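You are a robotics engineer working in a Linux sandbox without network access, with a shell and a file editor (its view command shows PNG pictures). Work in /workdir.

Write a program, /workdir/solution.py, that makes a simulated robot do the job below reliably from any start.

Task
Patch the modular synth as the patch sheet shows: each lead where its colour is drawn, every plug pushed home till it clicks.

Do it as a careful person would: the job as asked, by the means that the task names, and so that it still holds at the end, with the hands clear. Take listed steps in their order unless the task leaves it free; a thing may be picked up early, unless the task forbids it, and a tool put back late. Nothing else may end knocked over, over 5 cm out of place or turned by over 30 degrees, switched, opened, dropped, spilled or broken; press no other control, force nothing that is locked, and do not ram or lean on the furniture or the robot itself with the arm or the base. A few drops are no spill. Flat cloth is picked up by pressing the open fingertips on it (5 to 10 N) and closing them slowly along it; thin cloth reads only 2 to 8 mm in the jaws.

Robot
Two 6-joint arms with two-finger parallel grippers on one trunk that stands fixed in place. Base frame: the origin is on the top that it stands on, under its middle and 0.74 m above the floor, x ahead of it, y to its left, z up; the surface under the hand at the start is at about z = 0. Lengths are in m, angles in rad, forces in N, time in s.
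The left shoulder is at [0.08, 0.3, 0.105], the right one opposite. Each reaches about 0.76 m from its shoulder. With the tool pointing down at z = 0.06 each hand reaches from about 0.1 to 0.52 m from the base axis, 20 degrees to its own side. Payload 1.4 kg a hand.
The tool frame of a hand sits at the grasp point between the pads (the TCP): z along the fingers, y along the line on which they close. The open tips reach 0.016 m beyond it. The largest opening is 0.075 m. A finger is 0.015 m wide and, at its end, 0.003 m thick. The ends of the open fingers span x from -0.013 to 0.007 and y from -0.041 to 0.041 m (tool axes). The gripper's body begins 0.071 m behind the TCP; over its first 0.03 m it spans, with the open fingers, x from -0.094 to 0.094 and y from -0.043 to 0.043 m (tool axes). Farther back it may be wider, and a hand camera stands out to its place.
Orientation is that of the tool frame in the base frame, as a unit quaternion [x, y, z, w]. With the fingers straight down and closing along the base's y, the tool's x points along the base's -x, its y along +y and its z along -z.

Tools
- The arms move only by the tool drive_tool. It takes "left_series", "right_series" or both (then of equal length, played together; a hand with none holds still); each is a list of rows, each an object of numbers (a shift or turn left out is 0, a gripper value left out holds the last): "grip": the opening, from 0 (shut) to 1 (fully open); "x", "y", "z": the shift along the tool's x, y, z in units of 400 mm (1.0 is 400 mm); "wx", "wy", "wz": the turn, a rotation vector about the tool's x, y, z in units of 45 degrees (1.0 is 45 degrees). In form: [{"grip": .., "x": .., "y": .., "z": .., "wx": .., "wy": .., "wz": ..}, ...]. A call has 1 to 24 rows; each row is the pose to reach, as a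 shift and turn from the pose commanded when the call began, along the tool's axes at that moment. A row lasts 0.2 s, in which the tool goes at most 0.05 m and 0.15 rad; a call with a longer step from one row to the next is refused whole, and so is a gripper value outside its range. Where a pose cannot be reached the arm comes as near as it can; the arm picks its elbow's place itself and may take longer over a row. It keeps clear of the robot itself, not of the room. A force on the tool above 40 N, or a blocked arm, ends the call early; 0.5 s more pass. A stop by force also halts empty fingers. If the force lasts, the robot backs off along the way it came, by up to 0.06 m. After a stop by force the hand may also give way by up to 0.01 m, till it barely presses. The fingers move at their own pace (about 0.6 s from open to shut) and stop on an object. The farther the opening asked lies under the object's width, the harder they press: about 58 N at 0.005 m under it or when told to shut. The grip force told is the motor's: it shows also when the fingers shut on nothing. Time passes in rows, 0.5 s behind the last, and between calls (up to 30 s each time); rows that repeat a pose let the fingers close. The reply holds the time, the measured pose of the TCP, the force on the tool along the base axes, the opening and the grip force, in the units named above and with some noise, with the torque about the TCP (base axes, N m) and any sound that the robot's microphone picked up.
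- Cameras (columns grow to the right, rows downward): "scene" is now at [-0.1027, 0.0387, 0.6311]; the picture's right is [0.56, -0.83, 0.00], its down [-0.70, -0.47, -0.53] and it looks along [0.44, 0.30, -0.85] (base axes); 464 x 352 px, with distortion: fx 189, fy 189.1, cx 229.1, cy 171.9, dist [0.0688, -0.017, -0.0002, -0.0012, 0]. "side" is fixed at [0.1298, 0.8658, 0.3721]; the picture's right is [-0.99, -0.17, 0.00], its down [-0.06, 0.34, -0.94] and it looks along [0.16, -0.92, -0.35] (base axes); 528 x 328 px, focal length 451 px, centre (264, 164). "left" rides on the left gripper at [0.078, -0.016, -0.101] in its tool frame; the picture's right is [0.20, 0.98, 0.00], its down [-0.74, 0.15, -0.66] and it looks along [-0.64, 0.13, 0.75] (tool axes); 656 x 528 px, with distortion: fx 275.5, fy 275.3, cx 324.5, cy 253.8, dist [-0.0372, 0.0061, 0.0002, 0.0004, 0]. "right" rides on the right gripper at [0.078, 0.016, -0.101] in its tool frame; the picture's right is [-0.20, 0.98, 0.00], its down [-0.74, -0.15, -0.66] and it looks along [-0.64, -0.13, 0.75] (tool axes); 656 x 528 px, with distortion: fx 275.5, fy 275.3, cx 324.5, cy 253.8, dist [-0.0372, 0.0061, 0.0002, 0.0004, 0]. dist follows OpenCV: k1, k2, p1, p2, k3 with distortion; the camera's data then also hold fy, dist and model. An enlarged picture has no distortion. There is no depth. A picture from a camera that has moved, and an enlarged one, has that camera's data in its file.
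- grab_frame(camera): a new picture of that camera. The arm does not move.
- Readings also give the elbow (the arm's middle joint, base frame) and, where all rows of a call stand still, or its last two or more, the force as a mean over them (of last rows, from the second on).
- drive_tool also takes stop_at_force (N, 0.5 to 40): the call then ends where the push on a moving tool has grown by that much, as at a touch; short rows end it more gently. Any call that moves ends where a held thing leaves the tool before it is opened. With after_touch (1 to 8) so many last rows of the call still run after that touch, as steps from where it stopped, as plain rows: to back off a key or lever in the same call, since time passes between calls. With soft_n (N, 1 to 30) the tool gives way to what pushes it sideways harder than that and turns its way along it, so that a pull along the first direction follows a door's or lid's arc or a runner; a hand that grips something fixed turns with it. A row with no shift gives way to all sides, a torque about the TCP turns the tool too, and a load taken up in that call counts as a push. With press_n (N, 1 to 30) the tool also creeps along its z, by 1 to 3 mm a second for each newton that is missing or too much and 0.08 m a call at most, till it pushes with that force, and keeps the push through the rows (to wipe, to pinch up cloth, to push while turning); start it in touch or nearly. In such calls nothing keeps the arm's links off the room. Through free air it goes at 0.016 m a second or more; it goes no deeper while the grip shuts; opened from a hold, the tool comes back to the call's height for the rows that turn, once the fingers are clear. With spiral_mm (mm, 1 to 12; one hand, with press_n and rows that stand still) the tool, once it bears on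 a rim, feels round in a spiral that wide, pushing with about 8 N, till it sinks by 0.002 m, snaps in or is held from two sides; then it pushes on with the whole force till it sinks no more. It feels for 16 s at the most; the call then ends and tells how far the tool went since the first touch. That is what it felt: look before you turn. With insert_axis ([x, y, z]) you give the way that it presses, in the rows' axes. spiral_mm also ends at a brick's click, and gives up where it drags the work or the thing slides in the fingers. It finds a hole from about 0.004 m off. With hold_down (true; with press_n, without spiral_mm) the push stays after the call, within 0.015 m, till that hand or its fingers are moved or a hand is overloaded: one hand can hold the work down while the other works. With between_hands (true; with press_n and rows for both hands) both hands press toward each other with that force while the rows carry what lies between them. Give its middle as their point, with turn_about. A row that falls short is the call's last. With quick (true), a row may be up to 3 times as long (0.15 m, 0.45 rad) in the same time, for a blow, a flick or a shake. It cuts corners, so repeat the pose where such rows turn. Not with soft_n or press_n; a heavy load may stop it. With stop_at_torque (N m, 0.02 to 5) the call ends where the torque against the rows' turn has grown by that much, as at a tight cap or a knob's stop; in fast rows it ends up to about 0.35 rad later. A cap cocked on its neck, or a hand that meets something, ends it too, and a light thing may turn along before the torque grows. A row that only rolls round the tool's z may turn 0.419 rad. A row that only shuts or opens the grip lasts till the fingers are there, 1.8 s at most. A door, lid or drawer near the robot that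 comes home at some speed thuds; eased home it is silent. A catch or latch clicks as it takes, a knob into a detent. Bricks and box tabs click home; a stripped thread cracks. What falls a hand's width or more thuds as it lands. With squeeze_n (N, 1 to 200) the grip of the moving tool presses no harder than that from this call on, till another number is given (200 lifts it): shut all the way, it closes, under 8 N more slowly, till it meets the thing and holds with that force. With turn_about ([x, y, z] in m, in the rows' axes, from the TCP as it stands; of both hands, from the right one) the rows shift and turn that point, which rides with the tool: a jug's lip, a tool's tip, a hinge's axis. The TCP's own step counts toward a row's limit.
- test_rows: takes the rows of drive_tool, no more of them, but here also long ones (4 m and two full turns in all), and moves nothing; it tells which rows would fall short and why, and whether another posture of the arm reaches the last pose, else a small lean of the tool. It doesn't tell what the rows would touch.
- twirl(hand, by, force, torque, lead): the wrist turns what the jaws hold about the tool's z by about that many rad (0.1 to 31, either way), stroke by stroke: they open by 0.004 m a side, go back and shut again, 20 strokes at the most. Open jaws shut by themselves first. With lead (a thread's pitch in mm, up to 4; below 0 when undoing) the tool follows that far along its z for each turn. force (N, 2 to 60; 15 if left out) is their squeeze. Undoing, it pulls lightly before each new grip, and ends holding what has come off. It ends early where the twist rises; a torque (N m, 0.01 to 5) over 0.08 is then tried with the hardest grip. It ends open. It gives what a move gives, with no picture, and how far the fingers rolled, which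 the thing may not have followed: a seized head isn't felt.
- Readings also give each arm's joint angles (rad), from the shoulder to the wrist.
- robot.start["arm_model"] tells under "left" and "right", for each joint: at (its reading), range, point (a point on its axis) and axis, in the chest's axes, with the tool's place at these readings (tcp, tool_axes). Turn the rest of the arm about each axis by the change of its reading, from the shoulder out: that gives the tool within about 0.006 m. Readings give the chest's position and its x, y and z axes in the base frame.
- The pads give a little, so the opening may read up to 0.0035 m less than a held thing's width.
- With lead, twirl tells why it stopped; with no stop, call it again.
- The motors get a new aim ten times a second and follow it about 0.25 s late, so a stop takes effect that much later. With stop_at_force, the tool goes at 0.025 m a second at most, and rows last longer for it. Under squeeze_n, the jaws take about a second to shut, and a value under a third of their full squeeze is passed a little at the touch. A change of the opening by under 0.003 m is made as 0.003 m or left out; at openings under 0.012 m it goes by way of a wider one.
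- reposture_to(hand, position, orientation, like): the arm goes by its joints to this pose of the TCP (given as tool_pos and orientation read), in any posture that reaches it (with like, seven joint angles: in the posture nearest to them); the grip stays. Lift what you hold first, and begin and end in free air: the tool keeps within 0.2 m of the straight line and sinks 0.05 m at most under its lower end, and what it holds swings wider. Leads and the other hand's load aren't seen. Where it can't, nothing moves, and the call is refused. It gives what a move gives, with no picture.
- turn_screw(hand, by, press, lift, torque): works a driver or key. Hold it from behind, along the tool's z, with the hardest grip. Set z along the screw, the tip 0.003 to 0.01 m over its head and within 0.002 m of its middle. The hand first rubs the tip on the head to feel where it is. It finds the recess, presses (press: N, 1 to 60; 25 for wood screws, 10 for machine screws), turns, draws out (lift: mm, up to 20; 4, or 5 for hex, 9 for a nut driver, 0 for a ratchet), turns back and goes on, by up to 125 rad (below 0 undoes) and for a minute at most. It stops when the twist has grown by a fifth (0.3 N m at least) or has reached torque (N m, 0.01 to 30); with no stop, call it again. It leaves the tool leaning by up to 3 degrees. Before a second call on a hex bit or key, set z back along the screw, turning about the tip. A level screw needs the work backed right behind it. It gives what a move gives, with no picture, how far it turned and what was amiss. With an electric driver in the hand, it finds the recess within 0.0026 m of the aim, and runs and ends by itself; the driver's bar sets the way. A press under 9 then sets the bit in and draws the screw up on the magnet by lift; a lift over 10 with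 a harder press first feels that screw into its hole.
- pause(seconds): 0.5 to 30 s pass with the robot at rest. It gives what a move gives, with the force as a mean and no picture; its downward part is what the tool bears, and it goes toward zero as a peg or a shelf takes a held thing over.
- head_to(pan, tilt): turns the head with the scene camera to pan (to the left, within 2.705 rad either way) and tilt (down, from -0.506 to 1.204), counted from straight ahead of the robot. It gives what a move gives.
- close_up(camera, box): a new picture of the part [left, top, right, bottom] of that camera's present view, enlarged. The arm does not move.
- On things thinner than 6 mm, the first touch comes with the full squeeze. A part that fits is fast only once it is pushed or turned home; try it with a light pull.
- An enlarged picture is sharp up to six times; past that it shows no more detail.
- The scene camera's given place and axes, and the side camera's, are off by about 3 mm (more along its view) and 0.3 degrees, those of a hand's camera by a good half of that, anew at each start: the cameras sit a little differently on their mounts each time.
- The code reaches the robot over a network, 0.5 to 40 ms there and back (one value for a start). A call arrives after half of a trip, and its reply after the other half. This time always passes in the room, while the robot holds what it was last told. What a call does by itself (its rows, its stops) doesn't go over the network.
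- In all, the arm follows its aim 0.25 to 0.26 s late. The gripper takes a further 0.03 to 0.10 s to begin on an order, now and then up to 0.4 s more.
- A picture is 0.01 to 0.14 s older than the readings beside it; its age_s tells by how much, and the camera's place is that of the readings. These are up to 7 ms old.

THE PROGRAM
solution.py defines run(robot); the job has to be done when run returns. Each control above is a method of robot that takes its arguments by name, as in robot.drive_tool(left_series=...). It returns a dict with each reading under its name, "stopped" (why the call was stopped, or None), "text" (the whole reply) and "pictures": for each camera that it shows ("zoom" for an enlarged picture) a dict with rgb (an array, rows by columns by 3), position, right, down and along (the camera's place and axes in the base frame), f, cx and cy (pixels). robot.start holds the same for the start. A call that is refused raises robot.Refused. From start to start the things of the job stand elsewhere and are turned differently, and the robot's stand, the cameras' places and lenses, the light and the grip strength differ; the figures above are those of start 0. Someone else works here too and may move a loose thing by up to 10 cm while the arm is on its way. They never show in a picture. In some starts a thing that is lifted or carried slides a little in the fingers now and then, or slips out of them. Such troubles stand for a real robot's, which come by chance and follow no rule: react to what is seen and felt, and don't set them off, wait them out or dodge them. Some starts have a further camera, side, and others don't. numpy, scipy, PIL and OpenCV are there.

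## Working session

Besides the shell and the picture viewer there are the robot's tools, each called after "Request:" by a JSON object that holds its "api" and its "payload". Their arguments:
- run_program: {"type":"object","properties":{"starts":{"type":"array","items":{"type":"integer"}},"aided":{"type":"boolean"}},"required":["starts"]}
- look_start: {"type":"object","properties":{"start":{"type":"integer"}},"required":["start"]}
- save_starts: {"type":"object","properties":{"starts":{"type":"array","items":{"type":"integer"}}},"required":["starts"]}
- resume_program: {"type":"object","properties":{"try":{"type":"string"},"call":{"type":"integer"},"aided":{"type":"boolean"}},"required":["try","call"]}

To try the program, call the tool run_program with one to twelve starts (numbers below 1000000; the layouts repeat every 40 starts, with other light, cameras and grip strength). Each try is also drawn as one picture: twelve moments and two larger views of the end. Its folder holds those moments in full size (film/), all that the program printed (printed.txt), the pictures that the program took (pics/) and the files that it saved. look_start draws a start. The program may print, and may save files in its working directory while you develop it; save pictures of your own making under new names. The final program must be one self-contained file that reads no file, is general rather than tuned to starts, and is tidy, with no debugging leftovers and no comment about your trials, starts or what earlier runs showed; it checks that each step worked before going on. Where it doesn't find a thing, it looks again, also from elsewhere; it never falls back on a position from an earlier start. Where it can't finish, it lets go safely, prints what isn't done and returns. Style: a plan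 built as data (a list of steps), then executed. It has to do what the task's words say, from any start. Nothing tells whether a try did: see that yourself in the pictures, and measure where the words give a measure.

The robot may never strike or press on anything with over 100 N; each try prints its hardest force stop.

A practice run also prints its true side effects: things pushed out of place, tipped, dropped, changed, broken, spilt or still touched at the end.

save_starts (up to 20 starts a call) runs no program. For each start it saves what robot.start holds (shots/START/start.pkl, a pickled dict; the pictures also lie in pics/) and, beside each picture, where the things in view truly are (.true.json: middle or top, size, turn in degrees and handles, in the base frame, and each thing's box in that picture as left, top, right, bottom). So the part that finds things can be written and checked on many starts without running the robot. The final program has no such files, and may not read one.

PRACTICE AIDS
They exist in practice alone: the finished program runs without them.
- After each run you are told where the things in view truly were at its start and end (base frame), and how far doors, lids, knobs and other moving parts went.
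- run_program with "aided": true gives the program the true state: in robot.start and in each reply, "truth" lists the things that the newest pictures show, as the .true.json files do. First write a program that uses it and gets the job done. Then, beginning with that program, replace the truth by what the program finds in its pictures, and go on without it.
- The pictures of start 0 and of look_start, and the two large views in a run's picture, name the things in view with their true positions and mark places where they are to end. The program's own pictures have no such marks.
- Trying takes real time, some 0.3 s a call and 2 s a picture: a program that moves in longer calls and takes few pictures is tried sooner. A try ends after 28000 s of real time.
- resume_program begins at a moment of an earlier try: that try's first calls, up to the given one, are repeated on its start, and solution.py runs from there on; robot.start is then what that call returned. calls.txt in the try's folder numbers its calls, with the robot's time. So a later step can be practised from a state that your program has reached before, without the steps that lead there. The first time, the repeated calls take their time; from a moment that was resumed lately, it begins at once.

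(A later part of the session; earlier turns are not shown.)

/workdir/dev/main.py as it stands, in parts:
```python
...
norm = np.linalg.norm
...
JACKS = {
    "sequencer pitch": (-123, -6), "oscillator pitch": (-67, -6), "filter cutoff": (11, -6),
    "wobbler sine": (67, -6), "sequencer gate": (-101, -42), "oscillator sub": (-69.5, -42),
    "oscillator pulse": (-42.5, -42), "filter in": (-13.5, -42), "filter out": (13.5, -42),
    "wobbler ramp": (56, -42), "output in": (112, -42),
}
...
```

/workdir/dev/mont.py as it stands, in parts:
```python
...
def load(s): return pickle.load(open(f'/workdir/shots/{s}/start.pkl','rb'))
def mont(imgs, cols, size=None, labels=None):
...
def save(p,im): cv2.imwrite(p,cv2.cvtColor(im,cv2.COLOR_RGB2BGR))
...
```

```bash
cd /workdir; cat src/f_job.py
```

```text
# ---------------------------------------------------------------- the job

CLUTTER = 0.015
PLUG_WIDTH, PIN_WIDTH = (0.008, 0.0118), (0.0008, 0.0045)
PICK_OPENING = 0.022
SKEWS = (-55, -60, -65, -51, 80, 90, 70, 62)
LEANS = (0, -12, 12, -24, 24, -34, 34)
FIRST_MEETING = plug_at([0.30, 0.07, 0.15], heading(-117))
SECOND_MEETING = plug_at([0.32, 0.08, 0.155], heading(-78))
PIN_HOLD, BODY_HOLD = UP * (FINGERTIP + 0.003), UP * (FINGERTIP + 0.010)


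def holding(plug, side, skew):
    """The left tool's pose that holds this plug from `side`, the plug at `skew` degrees to the fingers.

    With a skew below 0 the plug points away from the hand's camera, with one above 0 toward it.
    """
    ahead, a = plug[:3, 2], np.radians(skew)
    side = unit(side - ahead * (side @ ahead)) * np.sign(skew)
    R = axes(ahead * np.cos(a) - side * np.sin(a), ahead * np.sin(a) + side * np.cos(a))
    return pose(R, apply(plug, UP * (-0.018 if skew < 0 else -0.014)), GRASP)


def leaning(plug, degrees):
    """Upward, turned about the plug's axis."""
    return rot(plug[:3, 2] * np.radians(degrees)) @ UP


def on_pin(plug, gap=0.0):
    """The right tool's pose that holds this plug by its pin, or waits `gap` before that."""
    ahead = plug[:3, 2]
    return pose(axes(-ahead, np.cross(ahead, leaning(plug, 45))), apply(plug, UP * gap), PIN_HOLD)


def from_behind(plug, gap=0.0):
    """The left tool's pose that holds this plug along its fingers, or waits `gap` above and behind that."""
    return pose(axes(plug[:3, 2], -UP), apply(plug, UP * -0.6 * gap) + UP * gap, BODY_HOLD)


def resting(arm):
    outward = heading(35 if arm.side > 0 else 15)
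    return pose(axes(0.7 * outward - 0.7 * UP, -UP), [0.3, 0.45, 0.2] if arm.side > 0 else [0.3, -0.24, 0.2])


class Job:
    def __init__(self, robot):
        self.robot, self.reply = robot, robot.start
        self.left, self.right = Arm(self, "left"), Arm(self, "right")
        self.scene = Picture(robot.start["pictures"]["scene"])
        self.cast = self.scene.table_colour()
        self.panel = None
        self.table = None
        self.patch = {}
        self.plugged = {}
        self.heard = ""
        self.holder = None
        self.held = None
        self.skew = None
        self.misreading = {}

    def note(self, *args): pass  #D
    def trace(self, *args): pass  #D
    def call(self, control, **arguments):
        try:
            self.reply = getattr(self.robot, control)(**arguments)
        except self.robot.Refused as refusal:
            raise Setback(f"{control} was refused: {refusal}") from refusal
        return self.reply

    def close_up(self, camera, view, point, radius):
        """An enlarged picture of what lies within `radius` of the point in this view of the camera."""
        half = view.size / 2 * min(1.0, 2 * radius / MM * view.scale(point) / view.size[0])
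        centre = np.clip(view.project(point), half, view.size - half)
        box = np.round(np.r_[centre - half, centre + half]).astype(int).tolist()
        return self.robot.close_up(camera=camera, box=box)["pictures"]["zoom"]

    def scene_view(self, point, radius):
        return Picture(self.close_up("scene", self.scene, np.array(point), radius), self.cast)

    # ---- what is where

    def seated(self, jack):
        """The pose of a plug that is home in this jack."""
        return plug_at(apply(self.panel, on_panel(JACKS[jack])), -self.panel[:3, 2])

    def anchor(self, colour):
        """Where this lead's cable leaves a plug that is already home, if one is."""
        ends = [apply(self.seated(jack), PLUG_TAIL) for jack, c in self.plugged.items() if c == colour]
        return ends[0] if ends else None

    def clearance(self, arm, M, opening, over_table=True):
        """How far the hand at M keeps from the table, the synth with its knobs and plugs, and the sheet."""
        fingers, body = arm.hull(opening)
        balls = np.vstack([fingers, body])
        points, radii = apply(M, balls[:, :3]), balls[:, 3]
        height = points[:, 2] - radii
        room = [height[len(fingers):].min() - CLUTTER, height.min() if over_table else 1]
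        if self.panel is not None:
            u, v, h = apply(inv(self.panel), points).T
            back = (v - h) * np.sqrt(0.5)
            outside = np.c_[abs(u) - 0.152, np.max([h - 0.004, -0.046 - back, points[:, 2] - 0.128], 0)]
            synth = norm(np.maximum(outside, 0), axis=1) + np.minimum(outside.max(1), 0)
            sheet = 0.08 + 0.3 * points[:, 2] - back
            posts = [(uv, h, 0.010) for uv in KNOBS for h in (0.008,)]
            posts += [(JACKS[jack], h, 0.007) for jack in self.plugged for h in (0.008, 0.02, 0.032, 0.045)]
            gaps = [norm(np.c_[u, v, h] - on_panel(uv, z), axis=1) - r for uv, z, r in posts]
            room.append((np.min([synth, sheet] + gaps, 0) - radii).min())
        return min(room)

    def rest(self):
        for arm in (self.right, self.left):
            if apart(arm.pose(), resting(arm))[0] > 0.04:
                arm.travel(resting(arm))

    def find_synth(self):
        for middle in ([0.45, 0.16, 0.12], [0.42, -0.05, 0.12], [0.42, 0.35, 0.12]):
            picture = self.scene_view(middle, 0.3)
            M, score = search_panel(picture, facing_robot([middle[0], middle[1], PANEL_HEIGHT], PANEL_SLOPE), 170,
                                    range(-12, 13, 3), (0.93, 1, 1.07))
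            self.note("synth", round(score, 2), M[:3, 3])  #D
            if score > 0.4:
                M = fit_panel(picture, M)[0]
                ray = M[:3, 3] - picture.position
                place = picture.position + ray * (PANEL_HEIGHT - picture.position[2]) / ray[2]
                yaw = np.arctan2(M[0, 0], -M[1, 0])
                self.panel = pose(rot(UP * yaw) @ facing_robot(place, PANEL_SLOPE)[:3, :3], place)
                return picture
        raise Setback("the synth isn't in sight")

    def survey(self):
        """With both hands out of the way, find the synth and map the table."""
        self.rest()
        picture = self.find_synth()
        for jack, colour in list(self.plugged.items()):
            body = picture.project(apply(self.seated(jack), BODY[None] * [0.6, 0.6, 1]))
            self.note("seated", jack, sample(picture.tint(colour), body).mean().round(2))  #D
            if sample(picture.tint(colour), body).mean() < 0.08:
                del self.plugged[jack]
        self.table = TableMap([self.scene_view([0.3, y, 0], 0.23) for y in (0.0, 0.33)], self.panel,
                              [self.seated(jack) for jack in self.plugged])

    def begin(self):
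        self.left.shift([-0.04, 0, 0.03])
        self.rest()
        for pan, tilt in ((0.12, 0.9), (0.3, 0.75), (-0.05, 0.8)):
            self.call("head_to", pan=pan, tilt=tilt)
            self.scene = Picture(self.robot.grab_frame(camera="scene")["pictures"]["scene"])
            try:
                self.survey()
            except Setback:
                continue
            for radius in (0.3, 0.38):
                self.patch = read_sheet(self.scene_view(self.panel[:3, 3] + [0.1, 0, 0.13], radius), self.panel)
                if self.patch:
                    return
        raise Setback("the synth or its patch sheet can't be made out")

    def watch(self, arm, colour, guess, reach, turn=0.12):
        """The pose of the plug that should be near `guess`, as this arm's camera and readings have it."""
        for radius in (0.03 + 0.7 * reach, 0.04 + 1.4 * reach):
            picture = arm.close_view(apply(guess, PLUG_MIDDLE), radius)
            spotted, match = spot_plug(picture, colour, guess, reach)
            plug, share = fit_plug(picture, colour, spotted, turn, 0.004 + 0.3 * reach)
            self.note("watch", arm.name, round(match, 2), round(share, 2), (plug[:3, 3] - guess[:3, 3]) * 1000, np.degrees(np.cross(guess[:3, 2], plug[:3, 2])), "in tool", (inv(arm.pose()) @ plug)[:3, 3] * 1000, picture=picture, plug=plug)  #D
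            if match > 0.22 and share > 0.28:
                return plug
            reach *= 1.5
        raise Setback(f"the {arm.name} hand's camera doesn't show the {colour} plug where it should be")

    def holds(self, arm, widths):
        if not widths[0] < arm.opening() < widths[1]:
            raise Setback(f"the {arm.name} hand's opening reads {arm.opening() / MM:.1f} mm: it has no proper hold")

    # ---- picking a plug up

    def grasps(self, plug):
        """Ways to pick this plug up as (cost, skew, lean, offset to the side), the cheapest first."""
        others = sum(self.table.layers.values())
        others *= 1 - filled(others.shape, self.table.shadow(apply(plug, np.vstack([BODY, TAPER]) * [1.15, 1.15, 1])))
        others += 2 * cv2.erode(others, np.ones((6, 6)))
        across = np.cross(UP, plug[:3, 2])
        crowding = {}
        for offset in (0, -0.003, 0.003):
            spots = [apply(plug, UP * z) + across * (offset + side * (PICK_OPENING / 2 + d))
                     for side in (-1, 1) for d in (-0.001, 0.002, 0.005) for z in np.arange(-26, -5, 2) * MM]
            crowding[offset] = 2 * sample(others, self.table.shadow(np.array([spots]))).mean() + 30 * abs(offset)
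        offset = min(crowding, key=crowding.get)
        ways = []
        for rank, skew in enumerate(SKEWS):
            for lean in LEANS:
                M = holding(plug, leaning(plug, lean), skew)
                room = min(self.clearance(self.left, shifted(M, UP * z), PICK_OPENING, False) for z in (0, 0.025, 0.05))
                if room < 0.006:
                    continue
                q, margin = self.left.reach(M)
                margin = min(margin, self.left.solve(shifted(M, UP * 0.06), q)[1])
                if margin > 0.08:
                    cost = (crowding[offset] + 0.05 * (rank % 4) + (lean / 35) ** 2 + 2 * (0.35 - plug[0, 3])
                            + 60 * max(0, 0.022 - room) + 4 * max(0, 0.25 - margin))
                    ways.append((cost, skew, lean, offset))
        return sorted(ways)

    def pick_up(self, colour, attempt):
        self.survey()
        wanted = 2 - list(self.plugged.values()).count(colour)
        plugs = self.table.plugs(colour)[:wanted]
        ways = sorted(((way, plug) for plug in plugs for way in self.grasps(plug)[:1]), key=lambda item: item[0])
        self.note("plugs", colour, self.table.scores, [(p[:2, 3], np.degrees(np.arctan2(p[1, 2], p[0, 2])).round()) for p in plugs], [np.round(w, 3) for w, _ in ways], table=plugs)  #D
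        if not ways:
            raise Setback(f"no {colour} plug lies where it can be picked up")
        (_, self.skew, lean, offset), plug = ways[attempt % len(ways)]
        left = self.left

        def above(height):
            M = holding(plug, leaning(plug, lean), self.skew)
            return shifted(M, UP * height + np.cross(UP, plug[:3, 2]) * offset)

        left.grip(PICK_OPENING)
        left.travel(above(0.06))
        plug = self.watch(left, colour, plug, 0.025)
        left.move(above(0.018))
        plug = self.watch(left, colour, plug, 0.008)
        left.move(above(-0.001), step=0.007, in_touch=True)
        left.grip(0)
        self.held = inv(left.pose()) @ plug
        self.held[1, 3] = 0
        self.holds(left, PLUG_WIDTH)
        self.holder = left
        left.shift(UP * 0.07)
        self.holds(left, PLUG_WIDTH)

    # ---- changing hands

    def close_in(self, arm, colour, plug, aim, gaps, tolerance):
        """Steer the hand by its camera to aim(plug, gap) for each gap, and on till it is within the tolerance."""
        expected = plug[:3, 3]
        plug = self.watch(arm, colour, shifted(plug, self.misreading.get(arm.name, 0)), 0.035)
        for gap in gaps + (0.0,) * 3:
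            arm.move(aim(plug, gap), step=0.01)
            plug = self.watch(arm, colour, plug, 0.008)
            if gap == 0 and (abs(apply(inv(arm.pose()), aim(plug, 0)[:3, 3])) < tolerance).all():
                break
        self.misreading[arm.name] = plug[:3, 3] - expected
        return plug

    def hand_over(self, colour):
        left, right = self.left, self.right
        left.travel(holding(FIRST_MEETING, leaning(FIRST_MEETING, 45), self.skew), self.anchor(colour))
        self.holds(left, PLUG_WIDTH)
        plug = left.pose() @ self.held
        right.grip(0.018)
        right.travel(on_pin(shifted(plug, self.misreading.get("right", 0)), 0.05))
        plug = self.close_in(right, colour, plug, on_pin, (0.02,), np.array([2.5, 3.5, 2.5]) * MM)
        if right.grip(0) > PIN_WIDTH[1]:
            right.grip(0.018)
            right.shift(plug[:3, 2] * 0.004)
            right.grip(0)
        self.holds(right, PIN_WIDTH)
        self.holder, self.held = right, inv(right.pose()) @ plug
        left.grip(0.03)
        left.shift(left.pose()[:3, 2] * -0.05 + UP * 0.015)

    def take_back(self, colour):
        left, right = self.left, self.right
        right.move(shifted(on_pin(SECOND_MEETING), self.misreading["right"]), step=0.02)
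        self.holds(right, PIN_WIDTH)
        plug = shifted(right.pose() @ self.held, -self.misreading["right"])
        left.travel(from_behind(shifted(SECOND_MEETING, self.misreading.get("left", 0)), 0.045))
        plug = self.close_in(left, colour, plug, from_behind, (0.015,), np.array([2.5, 3, 2.5]) * MM)
        held = inv(left.pose()) @ plug
        left.grip(0)
        self.holds(left, PLUG_WIDTH)
        self.holder, self.held = left, plug_at(held[:3, 3] * [1, 0, 1], held[:3, 2] * [1, 0, 1])
        right.grip(0.018)
        right.shift(plug[:3, 2] * 0.035)
        right.travel(resting(right))
        self.holds(left, PLUG_WIDTH)

    # ---- pushing a plug home

    def sight_jack(self, colour, jack, panel, reach):
        """From the left camera: the panel's pose, and the pin's tip in its frame, counted from the jack."""
        picture = self.left.view()
        panel, score = search_panel(picture, panel, reach, (-6, -3, 0, 3, 6), (0.92, 1, 1.08))
        panel, share = fit_panel(picture, panel)
        self.note("panel", round(score, 2), round(share, 2), panel[:3, 3], panel[:3, 2])  #D
        if score < 0.25 or share < 0.1:
            raise Setback("the left hand's camera doesn't make out the panel")
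        tool = self.left.pose()
        guesses = tool @ self.held, spot_plug(picture, colour, tool @ self.held, 0.006)[0]
        plug, share = max((fit_plug(picture, colour, guess, 0.004, 0.0002, length=0.005) for guess in guesses),
                          key=lambda fit: fit[1])
        if share > 0.72 and abs((inv(tool) @ plug)[1, 3]) < 0.003:
            self.held = inv(tool) @ plug
        tip = apply(inv(panel) @ tool @ self.held, PLUG_TIP) - on_panel(JACKS[jack])
        self.note("in hand", round(share, 2), self.held[:3, 3] * 1000, self.held[:3, 2], "tip", tip * 1000, picture=picture, plug=tool @ self.held, panel=panel)  #D
        return panel, tip

    def push_home(self, colour, jack):
        left, panel = self.left, self.panel

        def before(height):
            straight = axes(-panel[:3, 2], -panel[:3, 1]) @ axes(self.held[:3, 2], np.eye(3)[0]).T
            return pose(straight, apply(panel, on_panel(JACKS[jack], height)), apply(self.held, PLUG_TIP))

        left.travel(before(0.055), self.anchor(colour))
        self.holds(left, PLUG_WIDTH)
        panel, tip = self.sight_jack(colour, jack, panel, 130)
        for _ in range(4):
            for height in (0.022, 0.008, 0.008):
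                left.move(before(height), step=0.01)
                panel, tip = self.sight_jack(colour, jack, panel, 20)
                if tip[2] < 0.012 and norm(tip[:2]) < 0.0035:
                    break
            self.heard = ""
            left.move(before(-0.006), step=0.004, in_touch=True)
            panel, tip = self.sight_jack(colour, jack, panel, 20)
            if norm(tip[:2]) < 0.004:
                left.press(25, spiral_mm=5, insert_axis=self.held[:3, 2].tolist())
                panel, tip = self.sight_jack(colour, jack, panel, 20)
            if "snap" not in self.heard and tip[2] < -0.005:
                left.drive([{"z": 0.02 * i} for i in range(1, 13)], stop_at_force=36)
                self.note("shove", self.reply["stopped"], self.reply["left_ft_force"], "snap" in self.heard)  #D
                panel, tip = self.sight_jack(colour, jack, panel, 20)
            if "snap" in self.heard and tip[2] < -0.008:
                self.plugged[jack], self.holder = colour, None
                left.grip(0.019)
                left.shift(panel[:3, 2] * 0.05 + UP * 0.01)
                return
            left.shift(panel[:3, 2] * (0.035 - tip[2]))
            self.holds(left, PLUG_WIDTH)
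        raise Setback("the plug didn't click")

    # ---- when a step doesn't work

    def free_spot(self, colour):
        """The clearest place on the table that both hands and this lead reach."""
        cells = np.moveaxis(np.mgrid[130:220:5, 220:540:5], 0, -1).reshape(-1, 2)
        places, anchor = self.table.place(cells), self.anchor(colour)
        merit = np.minimum(self.table.room(colour)[tuple(cells.T)], 0.05) - 0.1 * abs(places[:, 1] - 0.12)
        if anchor is not None:
            merit -= np.maximum(0, norm(places - anchor, axis=1) + 0.04 - LEAD_REACH)
        return places[merit.argmax()]

    def lay_down(self, arm, colour):
        spot = self.free_spot(colour)
        ways = [pose(axes(heading(turn) * 0.5 - UP, -heading(turn)), spot + UP * 0.008, apply(self.held, PLUG_MIDDLE))
                for turn in range(-120, 121, 15)]
        M = max(ways, key=lambda M: min(arm.reach(shifted(M, UP * 0.06))[1], 0.3) + 0.03 * arm.side * M[0, 0]
                + 20 * min(self.clearance(arm, M, 0.03, False), 0.02))
        lowest = apply(M @ self.held, [PLUG_TIP, PLUG_TAIL])[:, 2].min()
        M = shifted(M, UP * max(0, 0.01 - lowest))
        arm.travel(shifted(M, UP * 0.06), self.anchor(colour))
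        arm.move(M, in_touch=True)

    def let_go(self, colour):
        """Take the free hand away, then lay down what the other one holds."""
        holder, self.holder = self.holder, None
        for arm in sorted((self.right, self.left), key=lambda arm: arm is holder):
            with suppress(Setback):
                if arm is holder and arm.opening() > PIN_WIDTH[0]:
                    arm.shift(arm.pose()[:3, 2] * -0.03)
                    self.lay_down(arm, colour)
            with suppress(Setback):
                arm.grip(0.026)
                if apart(arm.pose(), resting(arm))[0] > 0.04:
                    arm.shift(arm.pose()[:3, 2] * -0.045 + UP * 0.02)
                    arm.travel(resting(arm))

    def plug_in(self, colour, jack, attempt):
        try:
            self.pick_up(colour, attempt)
            self.hand_over(colour)
            self.take_back(colour)
            self.push_home(colour, jack)
        except Setback as setback:
            print(f"{colour} into {jack}: {setback}")
            self.note("SETBACK", colour, jack, setback)  #D
            self.let_go(colour)


def make_plan(job):
    """The (colour, jack) steps. Leads near the synth go first, as plugged ones hang over that part of the table;
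    but none before a lead that lies across it, or one whose jack is right below its own."""
    def waits_for(colour, other):
        above = any(abs(JACKS[a][0] - JACKS[b][0]) < 20 and JACKS[a][1] > JACKS[b][1]
                    for a in job.patch[colour] for b in job.patch[other])
        return above or job.table.covers(other, colour)

    waiting, plan = sorted(job.patch, key=lambda colour: -job.table.middle(colour)[0]), []
    while waiting:
        colour = next((c for c in waiting if not any(waits_for(c, other) for other in waiting if other != c)),
                      min(waiting, key=lambda c: max(JACKS[jack][1] for jack in job.patch[c])))
        waiting.remove(colour)
        near = (job.table.middle(colour) + 2 * FIRST_MEETING[:3, 3]) / 3
        plan += [(colour, jack) for jack in sorted(job.patch[colour], key=lambda j: norm(job.seated(j)[:3, 3] - near))]
    return plan


def run(robot):
    job = Job(robot)
    job.begin()
    plan = make_plan(job)
    job.note("plan", plan)  #D
    for colour, jack in plan:
        for attempt in range(2):
            if jack not in job.plugged:
                job.plug_in(colour, jack, attempt)
    job.survey()
    job.note("end", table=[])  #D
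    missing = [f"{colour} into {jack}" for colour, jack in plan if jack not in job.plugged]
    print("Not done: " + ", ".join(missing) if missing else "All leads are patched.")
```

```bash
cd /workdir; ls runs/026_start4 runs/026_start4/film | head -50; cat dev/ids.py dev/crop.py dev/show.py dev/build.py; grep -n "" runs/026_start4/trace.txt | sed -n 1,5p; cat runs/026_start4/printed.txt
```

```text
runs/026_start4:
calls.txt
dbg
film
film.png
pics
printed.txt
solution.py
trace.txt

runs/026_start4/film:
00_0s.png
01_24s.png
02_48s.png
03_92s.png
04_116s.png
05_150s.png
06_192s.png
07_244s.png
08_305s.png
09_403s.png
10_500s.png
11_618s.png
import sys,glob
from mont import *
# ids.py run_start ids cols w h
d=f'/workdir/runs/{sys.argv[1]}'
fs=[f'{d}/dbg/{int(i):03d}.jpg' if i.isdigit() else sorted(glob.glob(f'{d}/{i}'))[0] for i in sys.argv[2].split(',')]
cols,w,h=map(int,sys.argv[3:6])
save('/workdir/dev/v/'+(sys.argv[6] if len(sys.argv)>6 else 'a')+'.png',mont([cv2.imread(f)[:,:,::-1] for f in fs],cols,(w,h),[f.split('/')[-1][:-4] for f in fs]))
import sys,glob
from mont import *
# crop.py run ids(comma) x0 y0 x1 y1 cols scale
run=sys.argv[1]; d=glob.glob(f'/workdir/runs/{run}*')[0]
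ids=[int(i) for i in sys.argv[2].split(',')]
x0,y0,x1,y1,cols=map(int,sys.argv[3:8]); s=float(sys.argv[8])
ims=[cv2.imread(f'{d}/dbg/{i:03d}.jpg')[y0:y1,x0:x1,::-1] for i in ids]
save('/workdir/dev/v/a.png',mont(ims,cols,(int((x1-x0)*s),int((y1-y0)*s)),[str(i) for i in ids]))
import sys,glob
from mont import *
# show.py run pattern cols w h [start end]
run,pat,cols,w,h=sys.argv[1],sys.argv[2],int(sys.argv[3]),int(sys.argv[4]),int(sys.argv[5])
d=glob.glob(f'/workdir/runs/{run}*')[0]
fs=sorted(sum([glob.glob(f'{d}/{p}') for p in pat.split(',')],[]))
fs=[f for f in fs if not f.endswith('.json')]
if len(sys.argv)>6: fs=fs[int(sys.argv[6]):int(sys.argv[7])]
save('/workdir/dev/v/a.png',mont([cv2.imread(f)[:,:,::-1] for f in fs],cols,(w,h),[f.split('/')[-1][:-4] for f in fs]))
print(len(fs))
import glob,sys,re
src=''.join(open(f).read() for f in sorted(glob.glob('/workdir/src/[a-y]_*.py')))
open('/workdir/dev/main.py','w').write(src)
if len(sys.argv)>1:
    if sys.argv[1]=='final': src=''.join(l for l in src.splitlines(True) if not l.rstrip().endswith('#D'))
    else: src+=open('/workdir/src/z_debug.py').read()
    open('/workdir/solution.py','w').write(src.rstrip('\n')+'\n')
1:[1] 1.6     left [0.356 0.291 0.139] err [-1.8, -1.2, -3.1] F [3.1, 1.2, 1.0] w 0.075
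2:[1] 1.6  route right 1 0.075
3:[2] 4.5     right [ 0.298 -0.241  0.201] err [-2.1, -0.8, 1.0] F [2.0, 0.3, 1.6] w 0.075
4:[2] 4.5  route left 1 0.092
5:[3] 7.6     left [0.299 0.451 0.204] err [-1.3, 0.7, 4.2] F [1.7, 0.4, 1.6] w 0.075
green into output in: the right hand's opening reads 0.0 mm: it has no proper hold
blue into wobbler sine: the left hand's opening reads 4.8 mm: it has no proper hold
red into filter in: the synth isn't in sight
red into filter in: the synth isn't in sight
red into oscillator pulse: the synth isn't in sight
red into oscillator pulse: the synth isn't in sight
Traceback (most recent call last):
  File "solution.py", line 1169, in run
    _run(_Counted(robot))
    ~~~~^^^^^^^^^^^^^^^^^
  File "solution.py", line 1098, in run
    job.survey()
    ~~~~~~~~~~^^
  File "solution.py", line 822, in survey
    picture = self.find_synth()
  File "solution.py", line 817, in find_synth
    raise Setback("the synth isn't in sight")
<run_path>.Setback: the synth isn't in sight
```

```bash
cd /workdir; awk -F'[][]' '$2>=370 && $2<=425' runs/026_start4/trace.txt | cut -c1-220
```

```text
[370] 534.1 <111> watch left 0.77 0.96 [ 0.1  1.5 -0.9] [ 0.426 -0.69   0.286] in tool [13.3  2.9 30.9]
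[371] 535.5     left [0.214 0.231 0.016] err [0.5, 0.8, 0.0] F [0.7, -0.1, 3.0] w 0.022
[372] 536.6  grip left 0 0.0104
[373] 538.3     left [0.214 0.232 0.084] err [-1.1, 0.8, -1.5] F [-0.3, 0.5, -1.5] w 0.0104
[373] 538.3  route left 1 0.032
[374] 541.3     left [0.299 0.092 0.157] err [-2.4, 1.8, -1.4] F [1.5, -0.8, 2.0] w 0.0104
[375] 542.2  grip right 0.018 0.0178
[375] 542.2  route right 1 0.054
[376] 546.3     right [0.248 0.012 0.162] err [-2.3, 1.9, -4.6] F [0.1, -0.8, 1.2] w 0.0178
[377] 546.3 <112> watch right 0.57 0.7 [2.6 5.5 3.4] [ 4.2 -2.2 -1.3] in tool [-8.3  3.5 75.9]
[378] 548.0     right [0.265 0.04  0.166] err [-1.0, -1.8, 0.3] F [-1.4, -2.0, 0.6] w 0.0178
[379] 548.0 <113> watch right 0.61 0.73 [ 0.6 -1.6 -2.5] [ 0.029 -0.016 -0.003] in tool [ 1.  -3.  41.3]
[380] 549.4     right [0.275 0.058 0.165] err [-0.9, -0.1, -0.1] F [-0.3, -2.2, 1.0] w 0.0178
[381] 549.4 <114> watch right 0.61 0.7 [-0.401 -0.225 -1.364] [-0.24   0.105  0.298] in tool [ 0.7 -1.2 20.5]
[382] 550.6  grip right 0 0.0018
[383] 551.7  grip left 0.03 0.0304
[384] 553.4     left [0.275 0.116 0.209] err [2.3, 1.8, 1.2] F [-0.4, -1.7, -1.9] w 0.0304
[385] 555.9     right [0.318 0.062 0.176] err [4.1, -2.1, 4.5] F [-2.0, -1.8, -0.6] w 0.0018
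[385] 555.9  route left 1 0.066
[386] 561.3     left [0.299 0.127 0.212] err [-0.1, -2.9, -1.8] F [-1.0, -1.5, 2.4] w 0.0304
[387] 561.3 <115> watch left 0.78 0.98 [ 3.9  4.8 -5.4] [-2.9 -0.6  1.7] in tool [46.  10.3 51.1]
[388] 562.9     left [0.314 0.114 0.18 ] err [2.6, -0.2, 0.7] F [-1.0, -0.2, 0.7] w 0.0304
[389] 562.9 <116> watch left 0.78 1.0 [-2.1 -2.3  2. ] [-1.031 -0.252 -0.155] in tool [13.8 -5.  36.8]
[390] 564.0     left [0.312 0.103 0.165] err [1.3, -0.4, -0.6] F [0.1, 0.7, 2.1] w 0.0304
[391] 564.0 <117> watch left 0.35 0.32 [-0.53  -0.759  0.245] [ 2.1  0.5 -0.5] in tool [-0.7 -1.9 27.6]
[392] 565.2  grip left 0 0.01
[393] 566.3  grip right 0.018 0.0178
[394] 567.6     right [0.327 0.027 0.173] err [0.7, 0.3, -2.1] F [1.9, 1.6, -0.6] w 0.0178
[394] 567.6  route right 1 0.041
[395] 571.8     right [ 0.296 -0.238  0.206] err [-3.8, 2.0, 5.5] F [-0.8, 1.1, -1.2] w 0.0178
[395] 571.8  route left 2 0.009
[396] 575.9     left [0.369 0.27  0.147] err [10.3, -2.3, 8.6] F [4.0, -1.0, -3.1] w 0.01
[397] 575.9  panel 0.35 0.24 [0.432 0.151 0.086] [-0.734  0.006  0.679]
[397] 575.9 <118> in hand 0.83 [-0.6  0.6 27.6] [ 0.04  -0.     0.999] tip [ 5.5  9.2 46.4]
[398] 577.5     left [0.373 0.275 0.123] err [-7.3, 1.3, -0.6] F [0.3, 0.0, 1.2] w 0.01
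[399] 577.5  panel 0.42 0.29 [0.431 0.151 0.085] [-0.736  0.007  0.677]
[399] 577.5 <119> in hand 0.67 [-0.6  0.6 27.6] [ 0.04  -0.     0.999] tip [-1.4 -5.  27.1]
[400] 578.8     left [0.389 0.274 0.11 ] err [-1.5, 0.6, -3.2] F [0.8, -0.6, 0.9] w 0.01
[401] 578.8  panel 0.38 0.29 [0.431 0.151 0.085] [-0.736  0.008  0.677]
[401] 578.8 <120> in hand 0.72 [-0.6  0.6 27.6] [ 0.04  -0.     0.999] tip [-1.  -2.9  7.1]
[402] 580.5     left [0.399 0.273 0.104] err [-1.1, -0.6, 1.0] F [-1.7, -0.4, 3.7] w 0.01
[403] 580.5  panel 0.35 0.25 [0.429 0.15  0.085] [-0.735  0.013  0.678]
[403] 580.5 <121> in hand 0.7 [-0.6  0.6 27.6] [ 0.04  -0.     0.999] tip [-0.4  1.  -4.9]
[404] 598.4  no stop [-10.3, 1.3, 6.3] ['chest axes: [[1.0, 0.0, 0.0001], [0.0, 1.0, 0.0001], [-0.0001, -0.0001, 1.0]]', 'head pan, tilt: [0.12, 0.902]']
[405] 599.4  press ['stopped in row 1 (left hand): the force on the tool changed by as much'] [2.3, -0.4, -2.2]
[406] 599.4  panel 0.34 0.29 [0.429 0.148 0.085] [-0.735  0.012  0.678]
[406] 599.4 <122> in hand 0.74 [-0.4  0.9 27.7] [0.04  0.    0.999] tip [ -0.3   0.8 -11.5]
[407] 602.0  shove stopped in row 6 (left hand): the force on the tool changed by as much as was asked; the commanded pose now lies on the row's line, as far along as the tool got [-0.4, -0.4, 1.5] True
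[408] 602.0  panel 0.31 0.29 [0.43  0.149 0.084] [-0.735  0.01   0.678]
[408] 602.0 <123> in hand 0.61 [-0.4  0.9 27.7] [0.04  0.    0.999] tip [ -0.1  -0.2 -17. ]
[409] 603.3  grip left 0.019 0.0192
[410] 604.8     left [0.39  0.277 0.144] err [18.7, 4.6, 5.0] F [11.1, -0.5, -8.0] w 0.0192
[410] 604.8  route left 1 0.002
[411] 607.1     left [0.29  0.425 0.176] err [-10.5, -25.0, -23.8] F [7.4, -5.1, -15.7] w 0.0192
[412] 607.1  synth 0.29 [0.348 0.228 0.046]
[413] 607.1  synth 0.29 [0.351 0.113 0.077]
[414] 607.1  synth 0.38 [0.335 0.224 0.06 ]
[414] 607.1  SETBACK red filter in the synth isn't in sight
[415] 609.0  grip right 0.026 0.0258
[416] 610.1  grip left 0.026 0.026
[417] 610.1  synth 0.29 [0.348 0.228 0.046]
[418] 610.1  synth 0.28 [0.351 0.113 0.077]
[419] 610.1  synth 0.38 [0.335 0.224 0.06 ]
[419] 610.1  SETBACK red filter in the synth isn't in sight
[420] 611.8  grip right 0.026 0.0258
[421] 612.7  grip left 0.026 0.026
[422] 612.7  synth 0.29 [0.348 0.228 0.046]
[423] 612.7  synth 0.28 [0.351 0.113 0.077]
[424] 612.7  synth 0.37 [0.335 0.224 0.06 ]
[424] 612.7  SETBACK red oscillator pulse the synth isn't in sight
[425] 614.3  grip right 0.026 0.0258
```

```bash
cd /workdir/dev; python3 ids.py 026_start4 118,121,123,film/11* 2 700 540; ls ../runs/026_start4/pics | tail -30; tail -5 ../runs/026_start4/calls.txt
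```

```text
456_zoom.json
456_zoom.png
457_zoom.json
457_zoom.png
458_zoom.json
458_zoom.png
461_zoom.json
461_zoom.png
462_zoom.json
462_zoom.png
463_zoom.json
463_zoom.png
466_zoom.json
466_zoom.png
467_zoom.json
467_zoom.png
468_zoom.json
468_zoom.png
471_zoom.json
471_zoom.png
472_zoom.json
472_zoom.png
473_zoom.json
473_zoom.png
476_zoom.json
476_zoom.png
477_zoom.json
477_zoom.png
478_zoom.json
478_zoom.png
430 616.9 s drive_tool
431 617.8 s drive_tool
432 617.8 s close_up
433 618.0 s close_up
434 618.2 s close_up
```

View /workdir/dev/v/a.png

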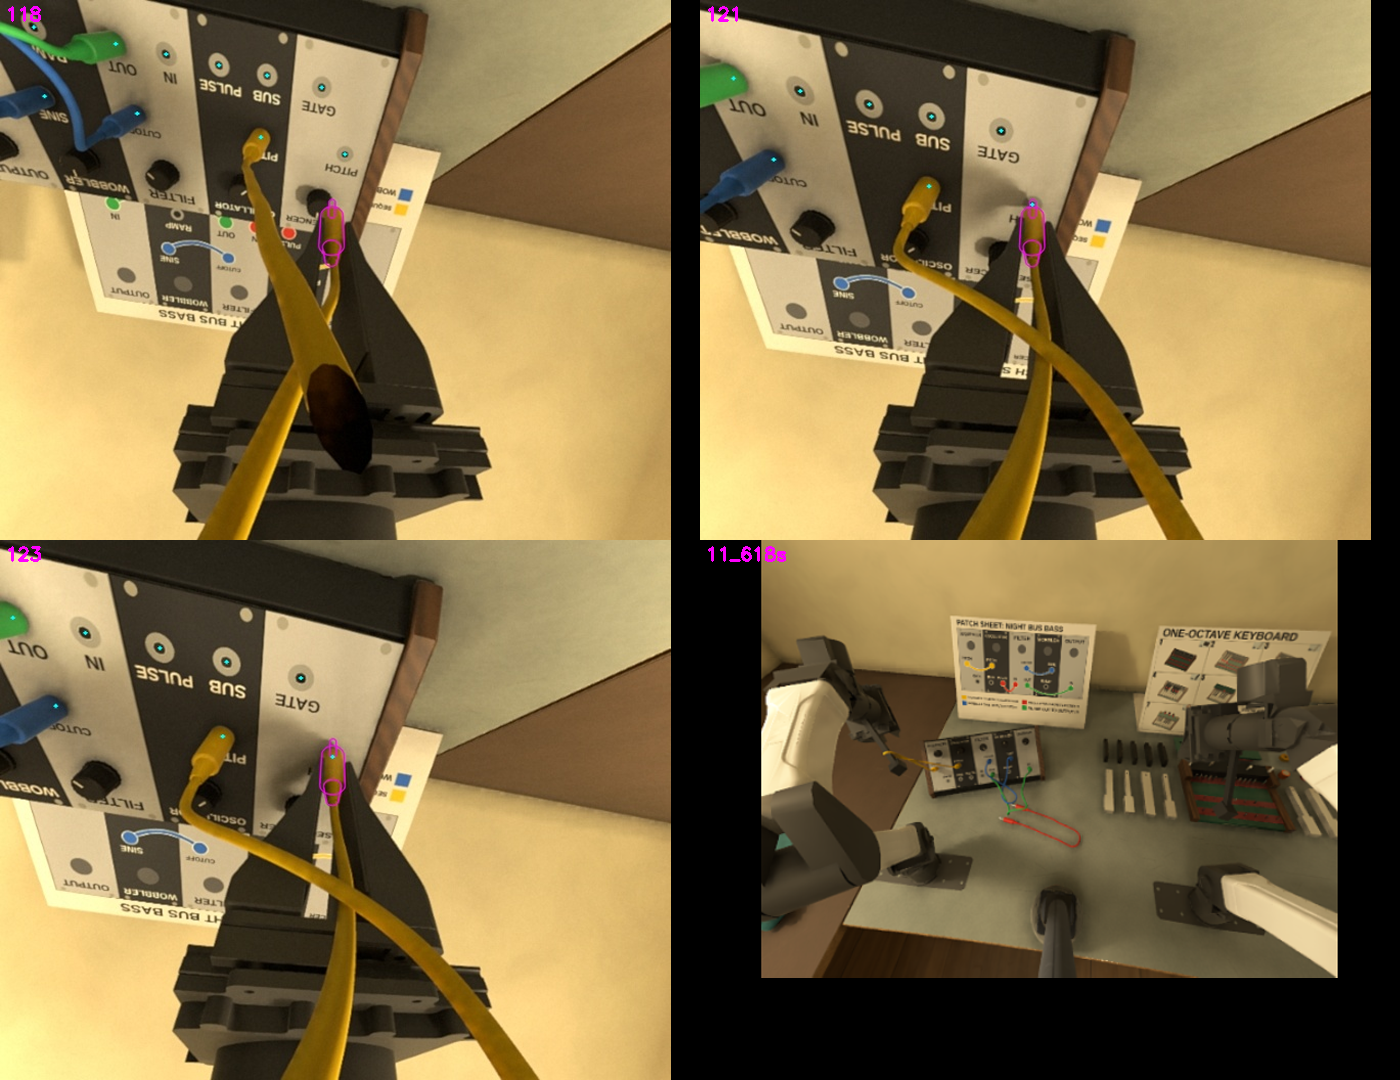

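```bash
cd /workdir/dev; python3 ids.py 026_start4 112,113,114,115,116,117 3 520 420
```

```text
(no output)
```

View /workdir/dev/v/a.png

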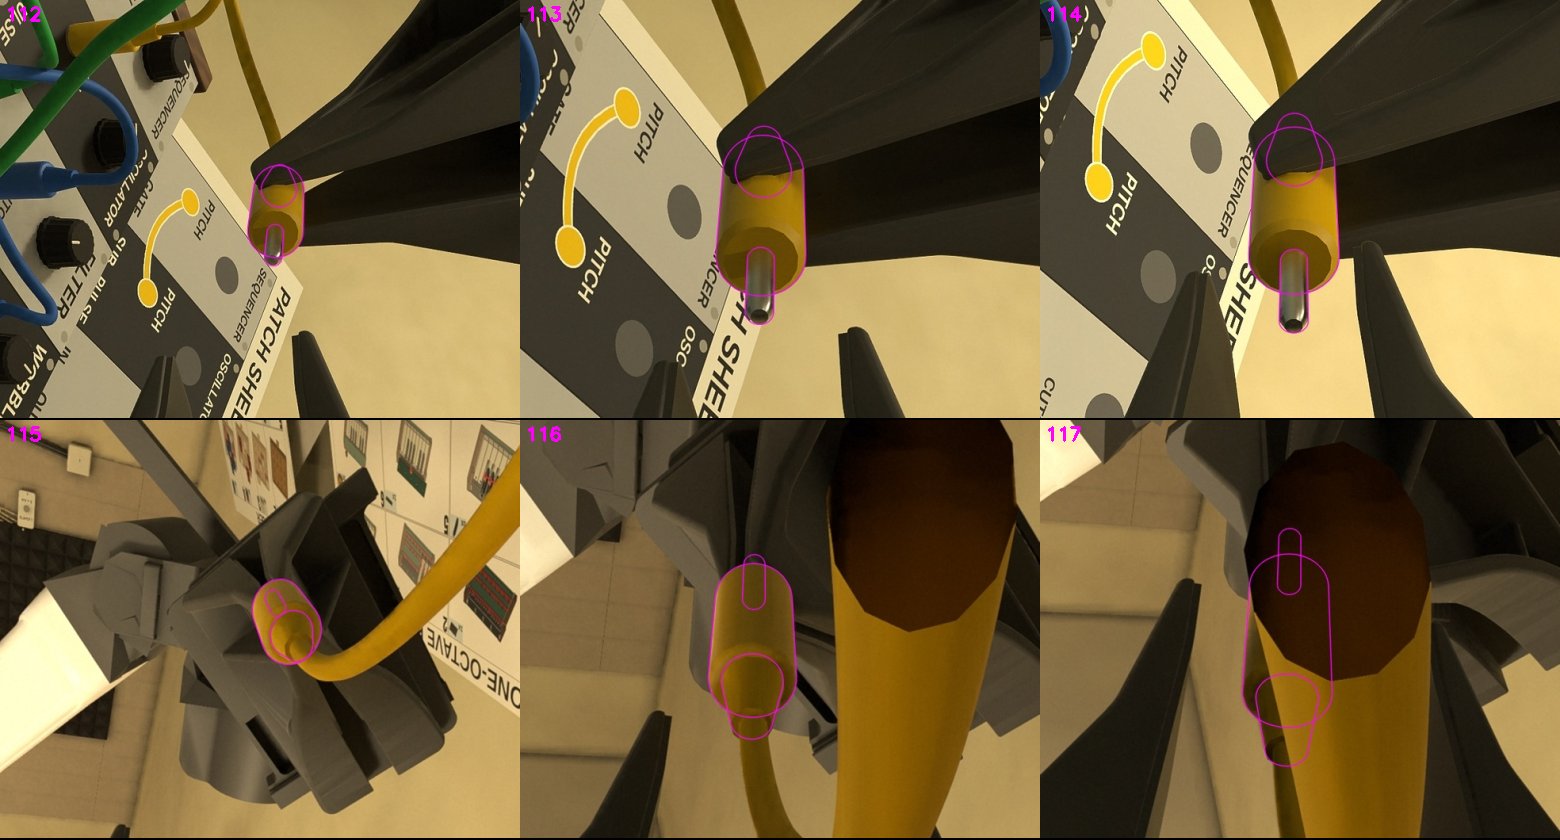

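```bash
cd /workdir; cat dev/lay.py | head -40; python3 - <<'E'
import json,glob
f=sorted(glob.glob('shots/0/pics/*scene.true.json')+glob.glob('shots/0/*/*scene*.true.json'))[0]
d=json.load(open(f)); print(f); print(json.dumps(d)[:2500])
E
python3 -c "import mujoco" ; nproc; cat dev/t4.py | head -40
```

```text
import json, numpy as np, cv2
from mont import *
imgs=[]
names=set()
for s in range(40):
    th={}
    T=json.load(open(f'/workdir/shots/{s}/pics/000_scene.true.json'))['things']
    im=np.full((330,440,3),255,np.uint8)
    def P(p): return (int((0.55-p[1])*500),int((0.62-p[0])*500))
    cols={'yellow':(220,180,0),'red':(255,0,0),'blue':(0,0,255),'green':(0,160,0)}
    for t in T:
        names.add(t['name'])
        c=cols.get(t['name'].split()[0],(0,0,0))
        if 'corners' in t:
            cv2.polylines(im,[np.array([P(p) for p in t['corners']])],True,c,1)
        else:
            cv2.circle(im,P(t['centre']),4,c,-1)
    cv2.circle(im,P((0.06,0.3)),15,(0,0,0),1);cv2.circle(im,P((0.06,-0.3)),15,(0,0,0),1);cv2.circle(im,P((0,0)),10,(0,0,0),1)
    imgs.append(im)
    print(s,[(t['name'],t['pivot'],t['axis']) for t in T if 'knob' in t['name']], [(t['name'][:3],t['centre'][2],t['tilt']) for t in T if 'plug' in t['name'] and (t['centre'][2]>0.007 or abs(t['tilt']-90)>3)])
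print(names)
save('/workdir/dev/v/lay0.png',mont(imgs[:20],4,None,list(range(20))))
save('/workdir/dev/v/lay1.png',mont(imgs[20:],4,None,list(range(20,40))))
shots/0/pics/000_scene.true.json
{"time_s": 0.0, "things": [{"name": "yellow synth lead", "centre": [0.24, 0.356, 0.004], "corners": [[0.241, 0.274, 0.006], [0.266, 0.42, 0.005], [0.242, 0.426, 0.007], [0.205, 0.28, 0.005]], "top_z": 0.007, "box": [207, 150, 228, 172]}, {"name": "yellow patch plug", "centre": [0.201, 0.257, 0.006], "size": [0.012, 0.012, 0.05], "yaw": -11.0, "tilt": 90, "foot_top_z": [-0.001, 0.012], "box": [221, 172, 230, 180]}, {"name": "yellow patch plug", "centre": [0.237, 0.252, 0.006], "size": [0.012, 0.012, 0.05], "yaw": -9.0, "tilt": 90, "foot_top_z": [-0.001, 0.012], "box": [228, 166, 237, 174]}, {"name": "red synth lead", "centre": [0.263, -0.039, 0.009], "corners": [[0.268, -0.108, 0.019], [0.294, -0.098, 0.016], [0.263, 0.045, 0.006], [0.226, 0.034, 0.006]], "top_z": 0.02, "box": [282, 192, 330, 214]}, {"name": "red patch plug", "centre": [0.219, 0.056, 0.006], "size": [0.012, 0.012, 0.05], "yaw": -7.0, "tilt": 90, "foot_top_z": [0.0, 0.012], "box": [268, 197, 282, 202]}, {"name": "red patch plug", "centre": [0.256, 0.067, 0.006], "size": [0.012, 0.012, 0.05], "yaw": -173.0, "tilt": 90, "foot_top_z": [0.0, 0.012], "box": [270, 188, 284, 193]}, {"name": "blue synth lead", "centre": [0.252, 0.047, 0.003], "corners": [[0.256, -0.018, 0.002], [0.283, 0.124, 0.006], [0.245, 0.13, 0.006], [0.227, -0.015, 0.002]], "top_z": 0.006, "box": [261, 177, 299, 209]}, {"name": "blue patch plug", "centre": [0.249, 0.153, 0.006], "size": [0.012, 0.012, 0.05], "yaw": 6.0, "tilt": 90, "foot_top_z": [0.0, 0.012], "box": [250, 176, 262, 185]}, {"name": "blue patch plug", "centre": [0.287, 0.147, 0.006], "size":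 [0.012, 0.012, 0.05], "yaw": 69.0, "tilt": 90, "foot_top_z": [0.0, 0.012], "box": [257, 170, 267, 178]}, {"name": "green synth lead", "centre": [0.288, 0.379, 0.003], "corners": [[0.283, 0.297, 0.006], [0.321, 0.302, 0.006], [0.292, 0.445, 0.002], [0.259, 0.439, 0.002]], "top_z": 0.006, "box": [208, 143, 233, 157]}, {"name": "green patch plug", "centre": [0.287, 0.274, 0.006], "size": [0.012, 0.012, 0.05], "yaw": -172.0, "tilt": 90, "foot_top_z": [0.0, 0.012], "box": [228, 156, 240, 162]}, {"name": "green patch plug", "centre": [0.325, 0.279, 0.006], "size": [0.012, 0.012, 0.05], "yaw": 15.0, "tilt": 90, "foot_top_z": [0.0, 0.012], "box": [232, 150, 244, 154]}, {"name": "sequencer knob", "centre": [0.446, 0.255, 0.103], "handles": [[0.445, 0.255, 0.104]], "moves": "turns", "axis": [0.71, 0.01, -0.71], "pivot": [0.451, 0.255, 0.098], "now": 141.3, "shut_open": [0.0, 270.0]}, 
2
from main import *; from mont import *; import json,time,glob
np.set_printoptions(precision=3,suppress=True,linewidth=160)
ims=[]
for s in (0,2,5,9,11,25):
    l=pickle.load(open(f'/workdir/runs/023_start{s}/log.pkl','rb')); cast=Picture(load(s)['pictures']['scene']).table_colour()
    zs=[Picture(r['pictures']['zoom'],cast) for n,k,r in l if n=='close_up']
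    M,sc=search_panel(zs[0],facing_robot([0.44,0.16,PANEL_HEIGHT],45),170,(-6,-3,0,3,6),(0.94,1,1.06)); M,g=fit_panel(zs[0],M)
    tm=TableMap(zs[3:5],M,[])
    print(s,[(a,b) for a in COLOURS for b in COLOURS if a!=b and tm.covers(a,b)],[tm.middle(c)[:2] for c in COLOURS])
    im = sum(tm.layers[c][..., None] * np.array(col) for c, col in zip(COLOURS, ((255, 0, 0), (0, 255, 0), (60, 100, 255), (255, 255, 0))))
    ims.append(np.clip(im + (1 - tm.open[..., None]) * 50, 0, 255).astype(np.uint8)[::-1,::-1][100:].copy())
save('v/a.png',mont(ims,2,(800,390),['0','2','5','9','11','25']))
```

```bash
cd /workdir/dev; cat > lay2.py <<'E'
import json, numpy as np, cv2
from mont import *
from main import JACKS
imgs=[]
for s in range(40):
    T=json.load(open(f'/workdir/shots/{s}/pics/000_scene.true.json'))['things']
    im=np.full((190,310,3),255,np.uint8)
    kn={t['name']:np.array(t['pivot']) for t in T if 'knob' in t['name']}
    a,b=kn['sequencer knob'],kn['output knob']; u=(b-a)/np.linalg.norm(b-a); f=np.array([-u[1],u[0],0]); c=(a+b)/2-f*0.0226
    def P(p): return (int((0.52-p[1])*450),int((0.53-p[0])*450))
    def Q(uu,d): return P(c+u*uu*1e-3+f*d)
    cols={'yellow':(220,180,0),'red':(255,0,0),'blue':(0,0,255),'green':(0,160,0)}
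    cv2.polylines(im,[np.array([Q(-152,-0.05),Q(152,-0.05),Q(152,0.07),Q(-152,0.07)])],True,(0,0,0),1)
    for col,(u0,u1,d) in dict(yellow=(-123,-67,-0.17),red=(-42,-13,-0.21),blue=(11,67,-0.17),green=(13,112,-0.19)).items():
        ov=im.copy(); cv2.fillPoly(ov,[np.array([Q(u0,-0.06),Q(u0,d),Q(u1,d),Q(u1,-0.06)])],cols[col]); im=cv2.addWeighted(im,0.85,ov,0.15,0)
    for t in T:
        cc=cols.get(t['name'].split()[0])
        if cc is None: continue
        if 'corners' in t: cv2.polylines(im,[np.array([P(p) for p in t['corners']])],True,cc,1)
        else: cv2.circle(im,P(t['centre']),4,cc,-1)
    cv2.circle(im,P((0.08,0.3)),15,(0,0,0),1)
    imgs.append(im)
save('/workdir/dev/v/a.png',mont(imgs,5,None,list(range(40))))
E
python3 build.py; python3 lay2.py
```

```text
Traceback (most recent call last):
  File "/workdir/dev/lay2.py", line 9, in <module>
    a,b=kn['sequencer knob'],kn['output knob']; u=(b-a)/np.linalg.norm(b-a); f=np.array([-u[1],u[0],0]); c=(a+b)/2-f*0.0226
                             ~~^^^^^^^^^^^^^^^
KeyError: 'output knob'
```

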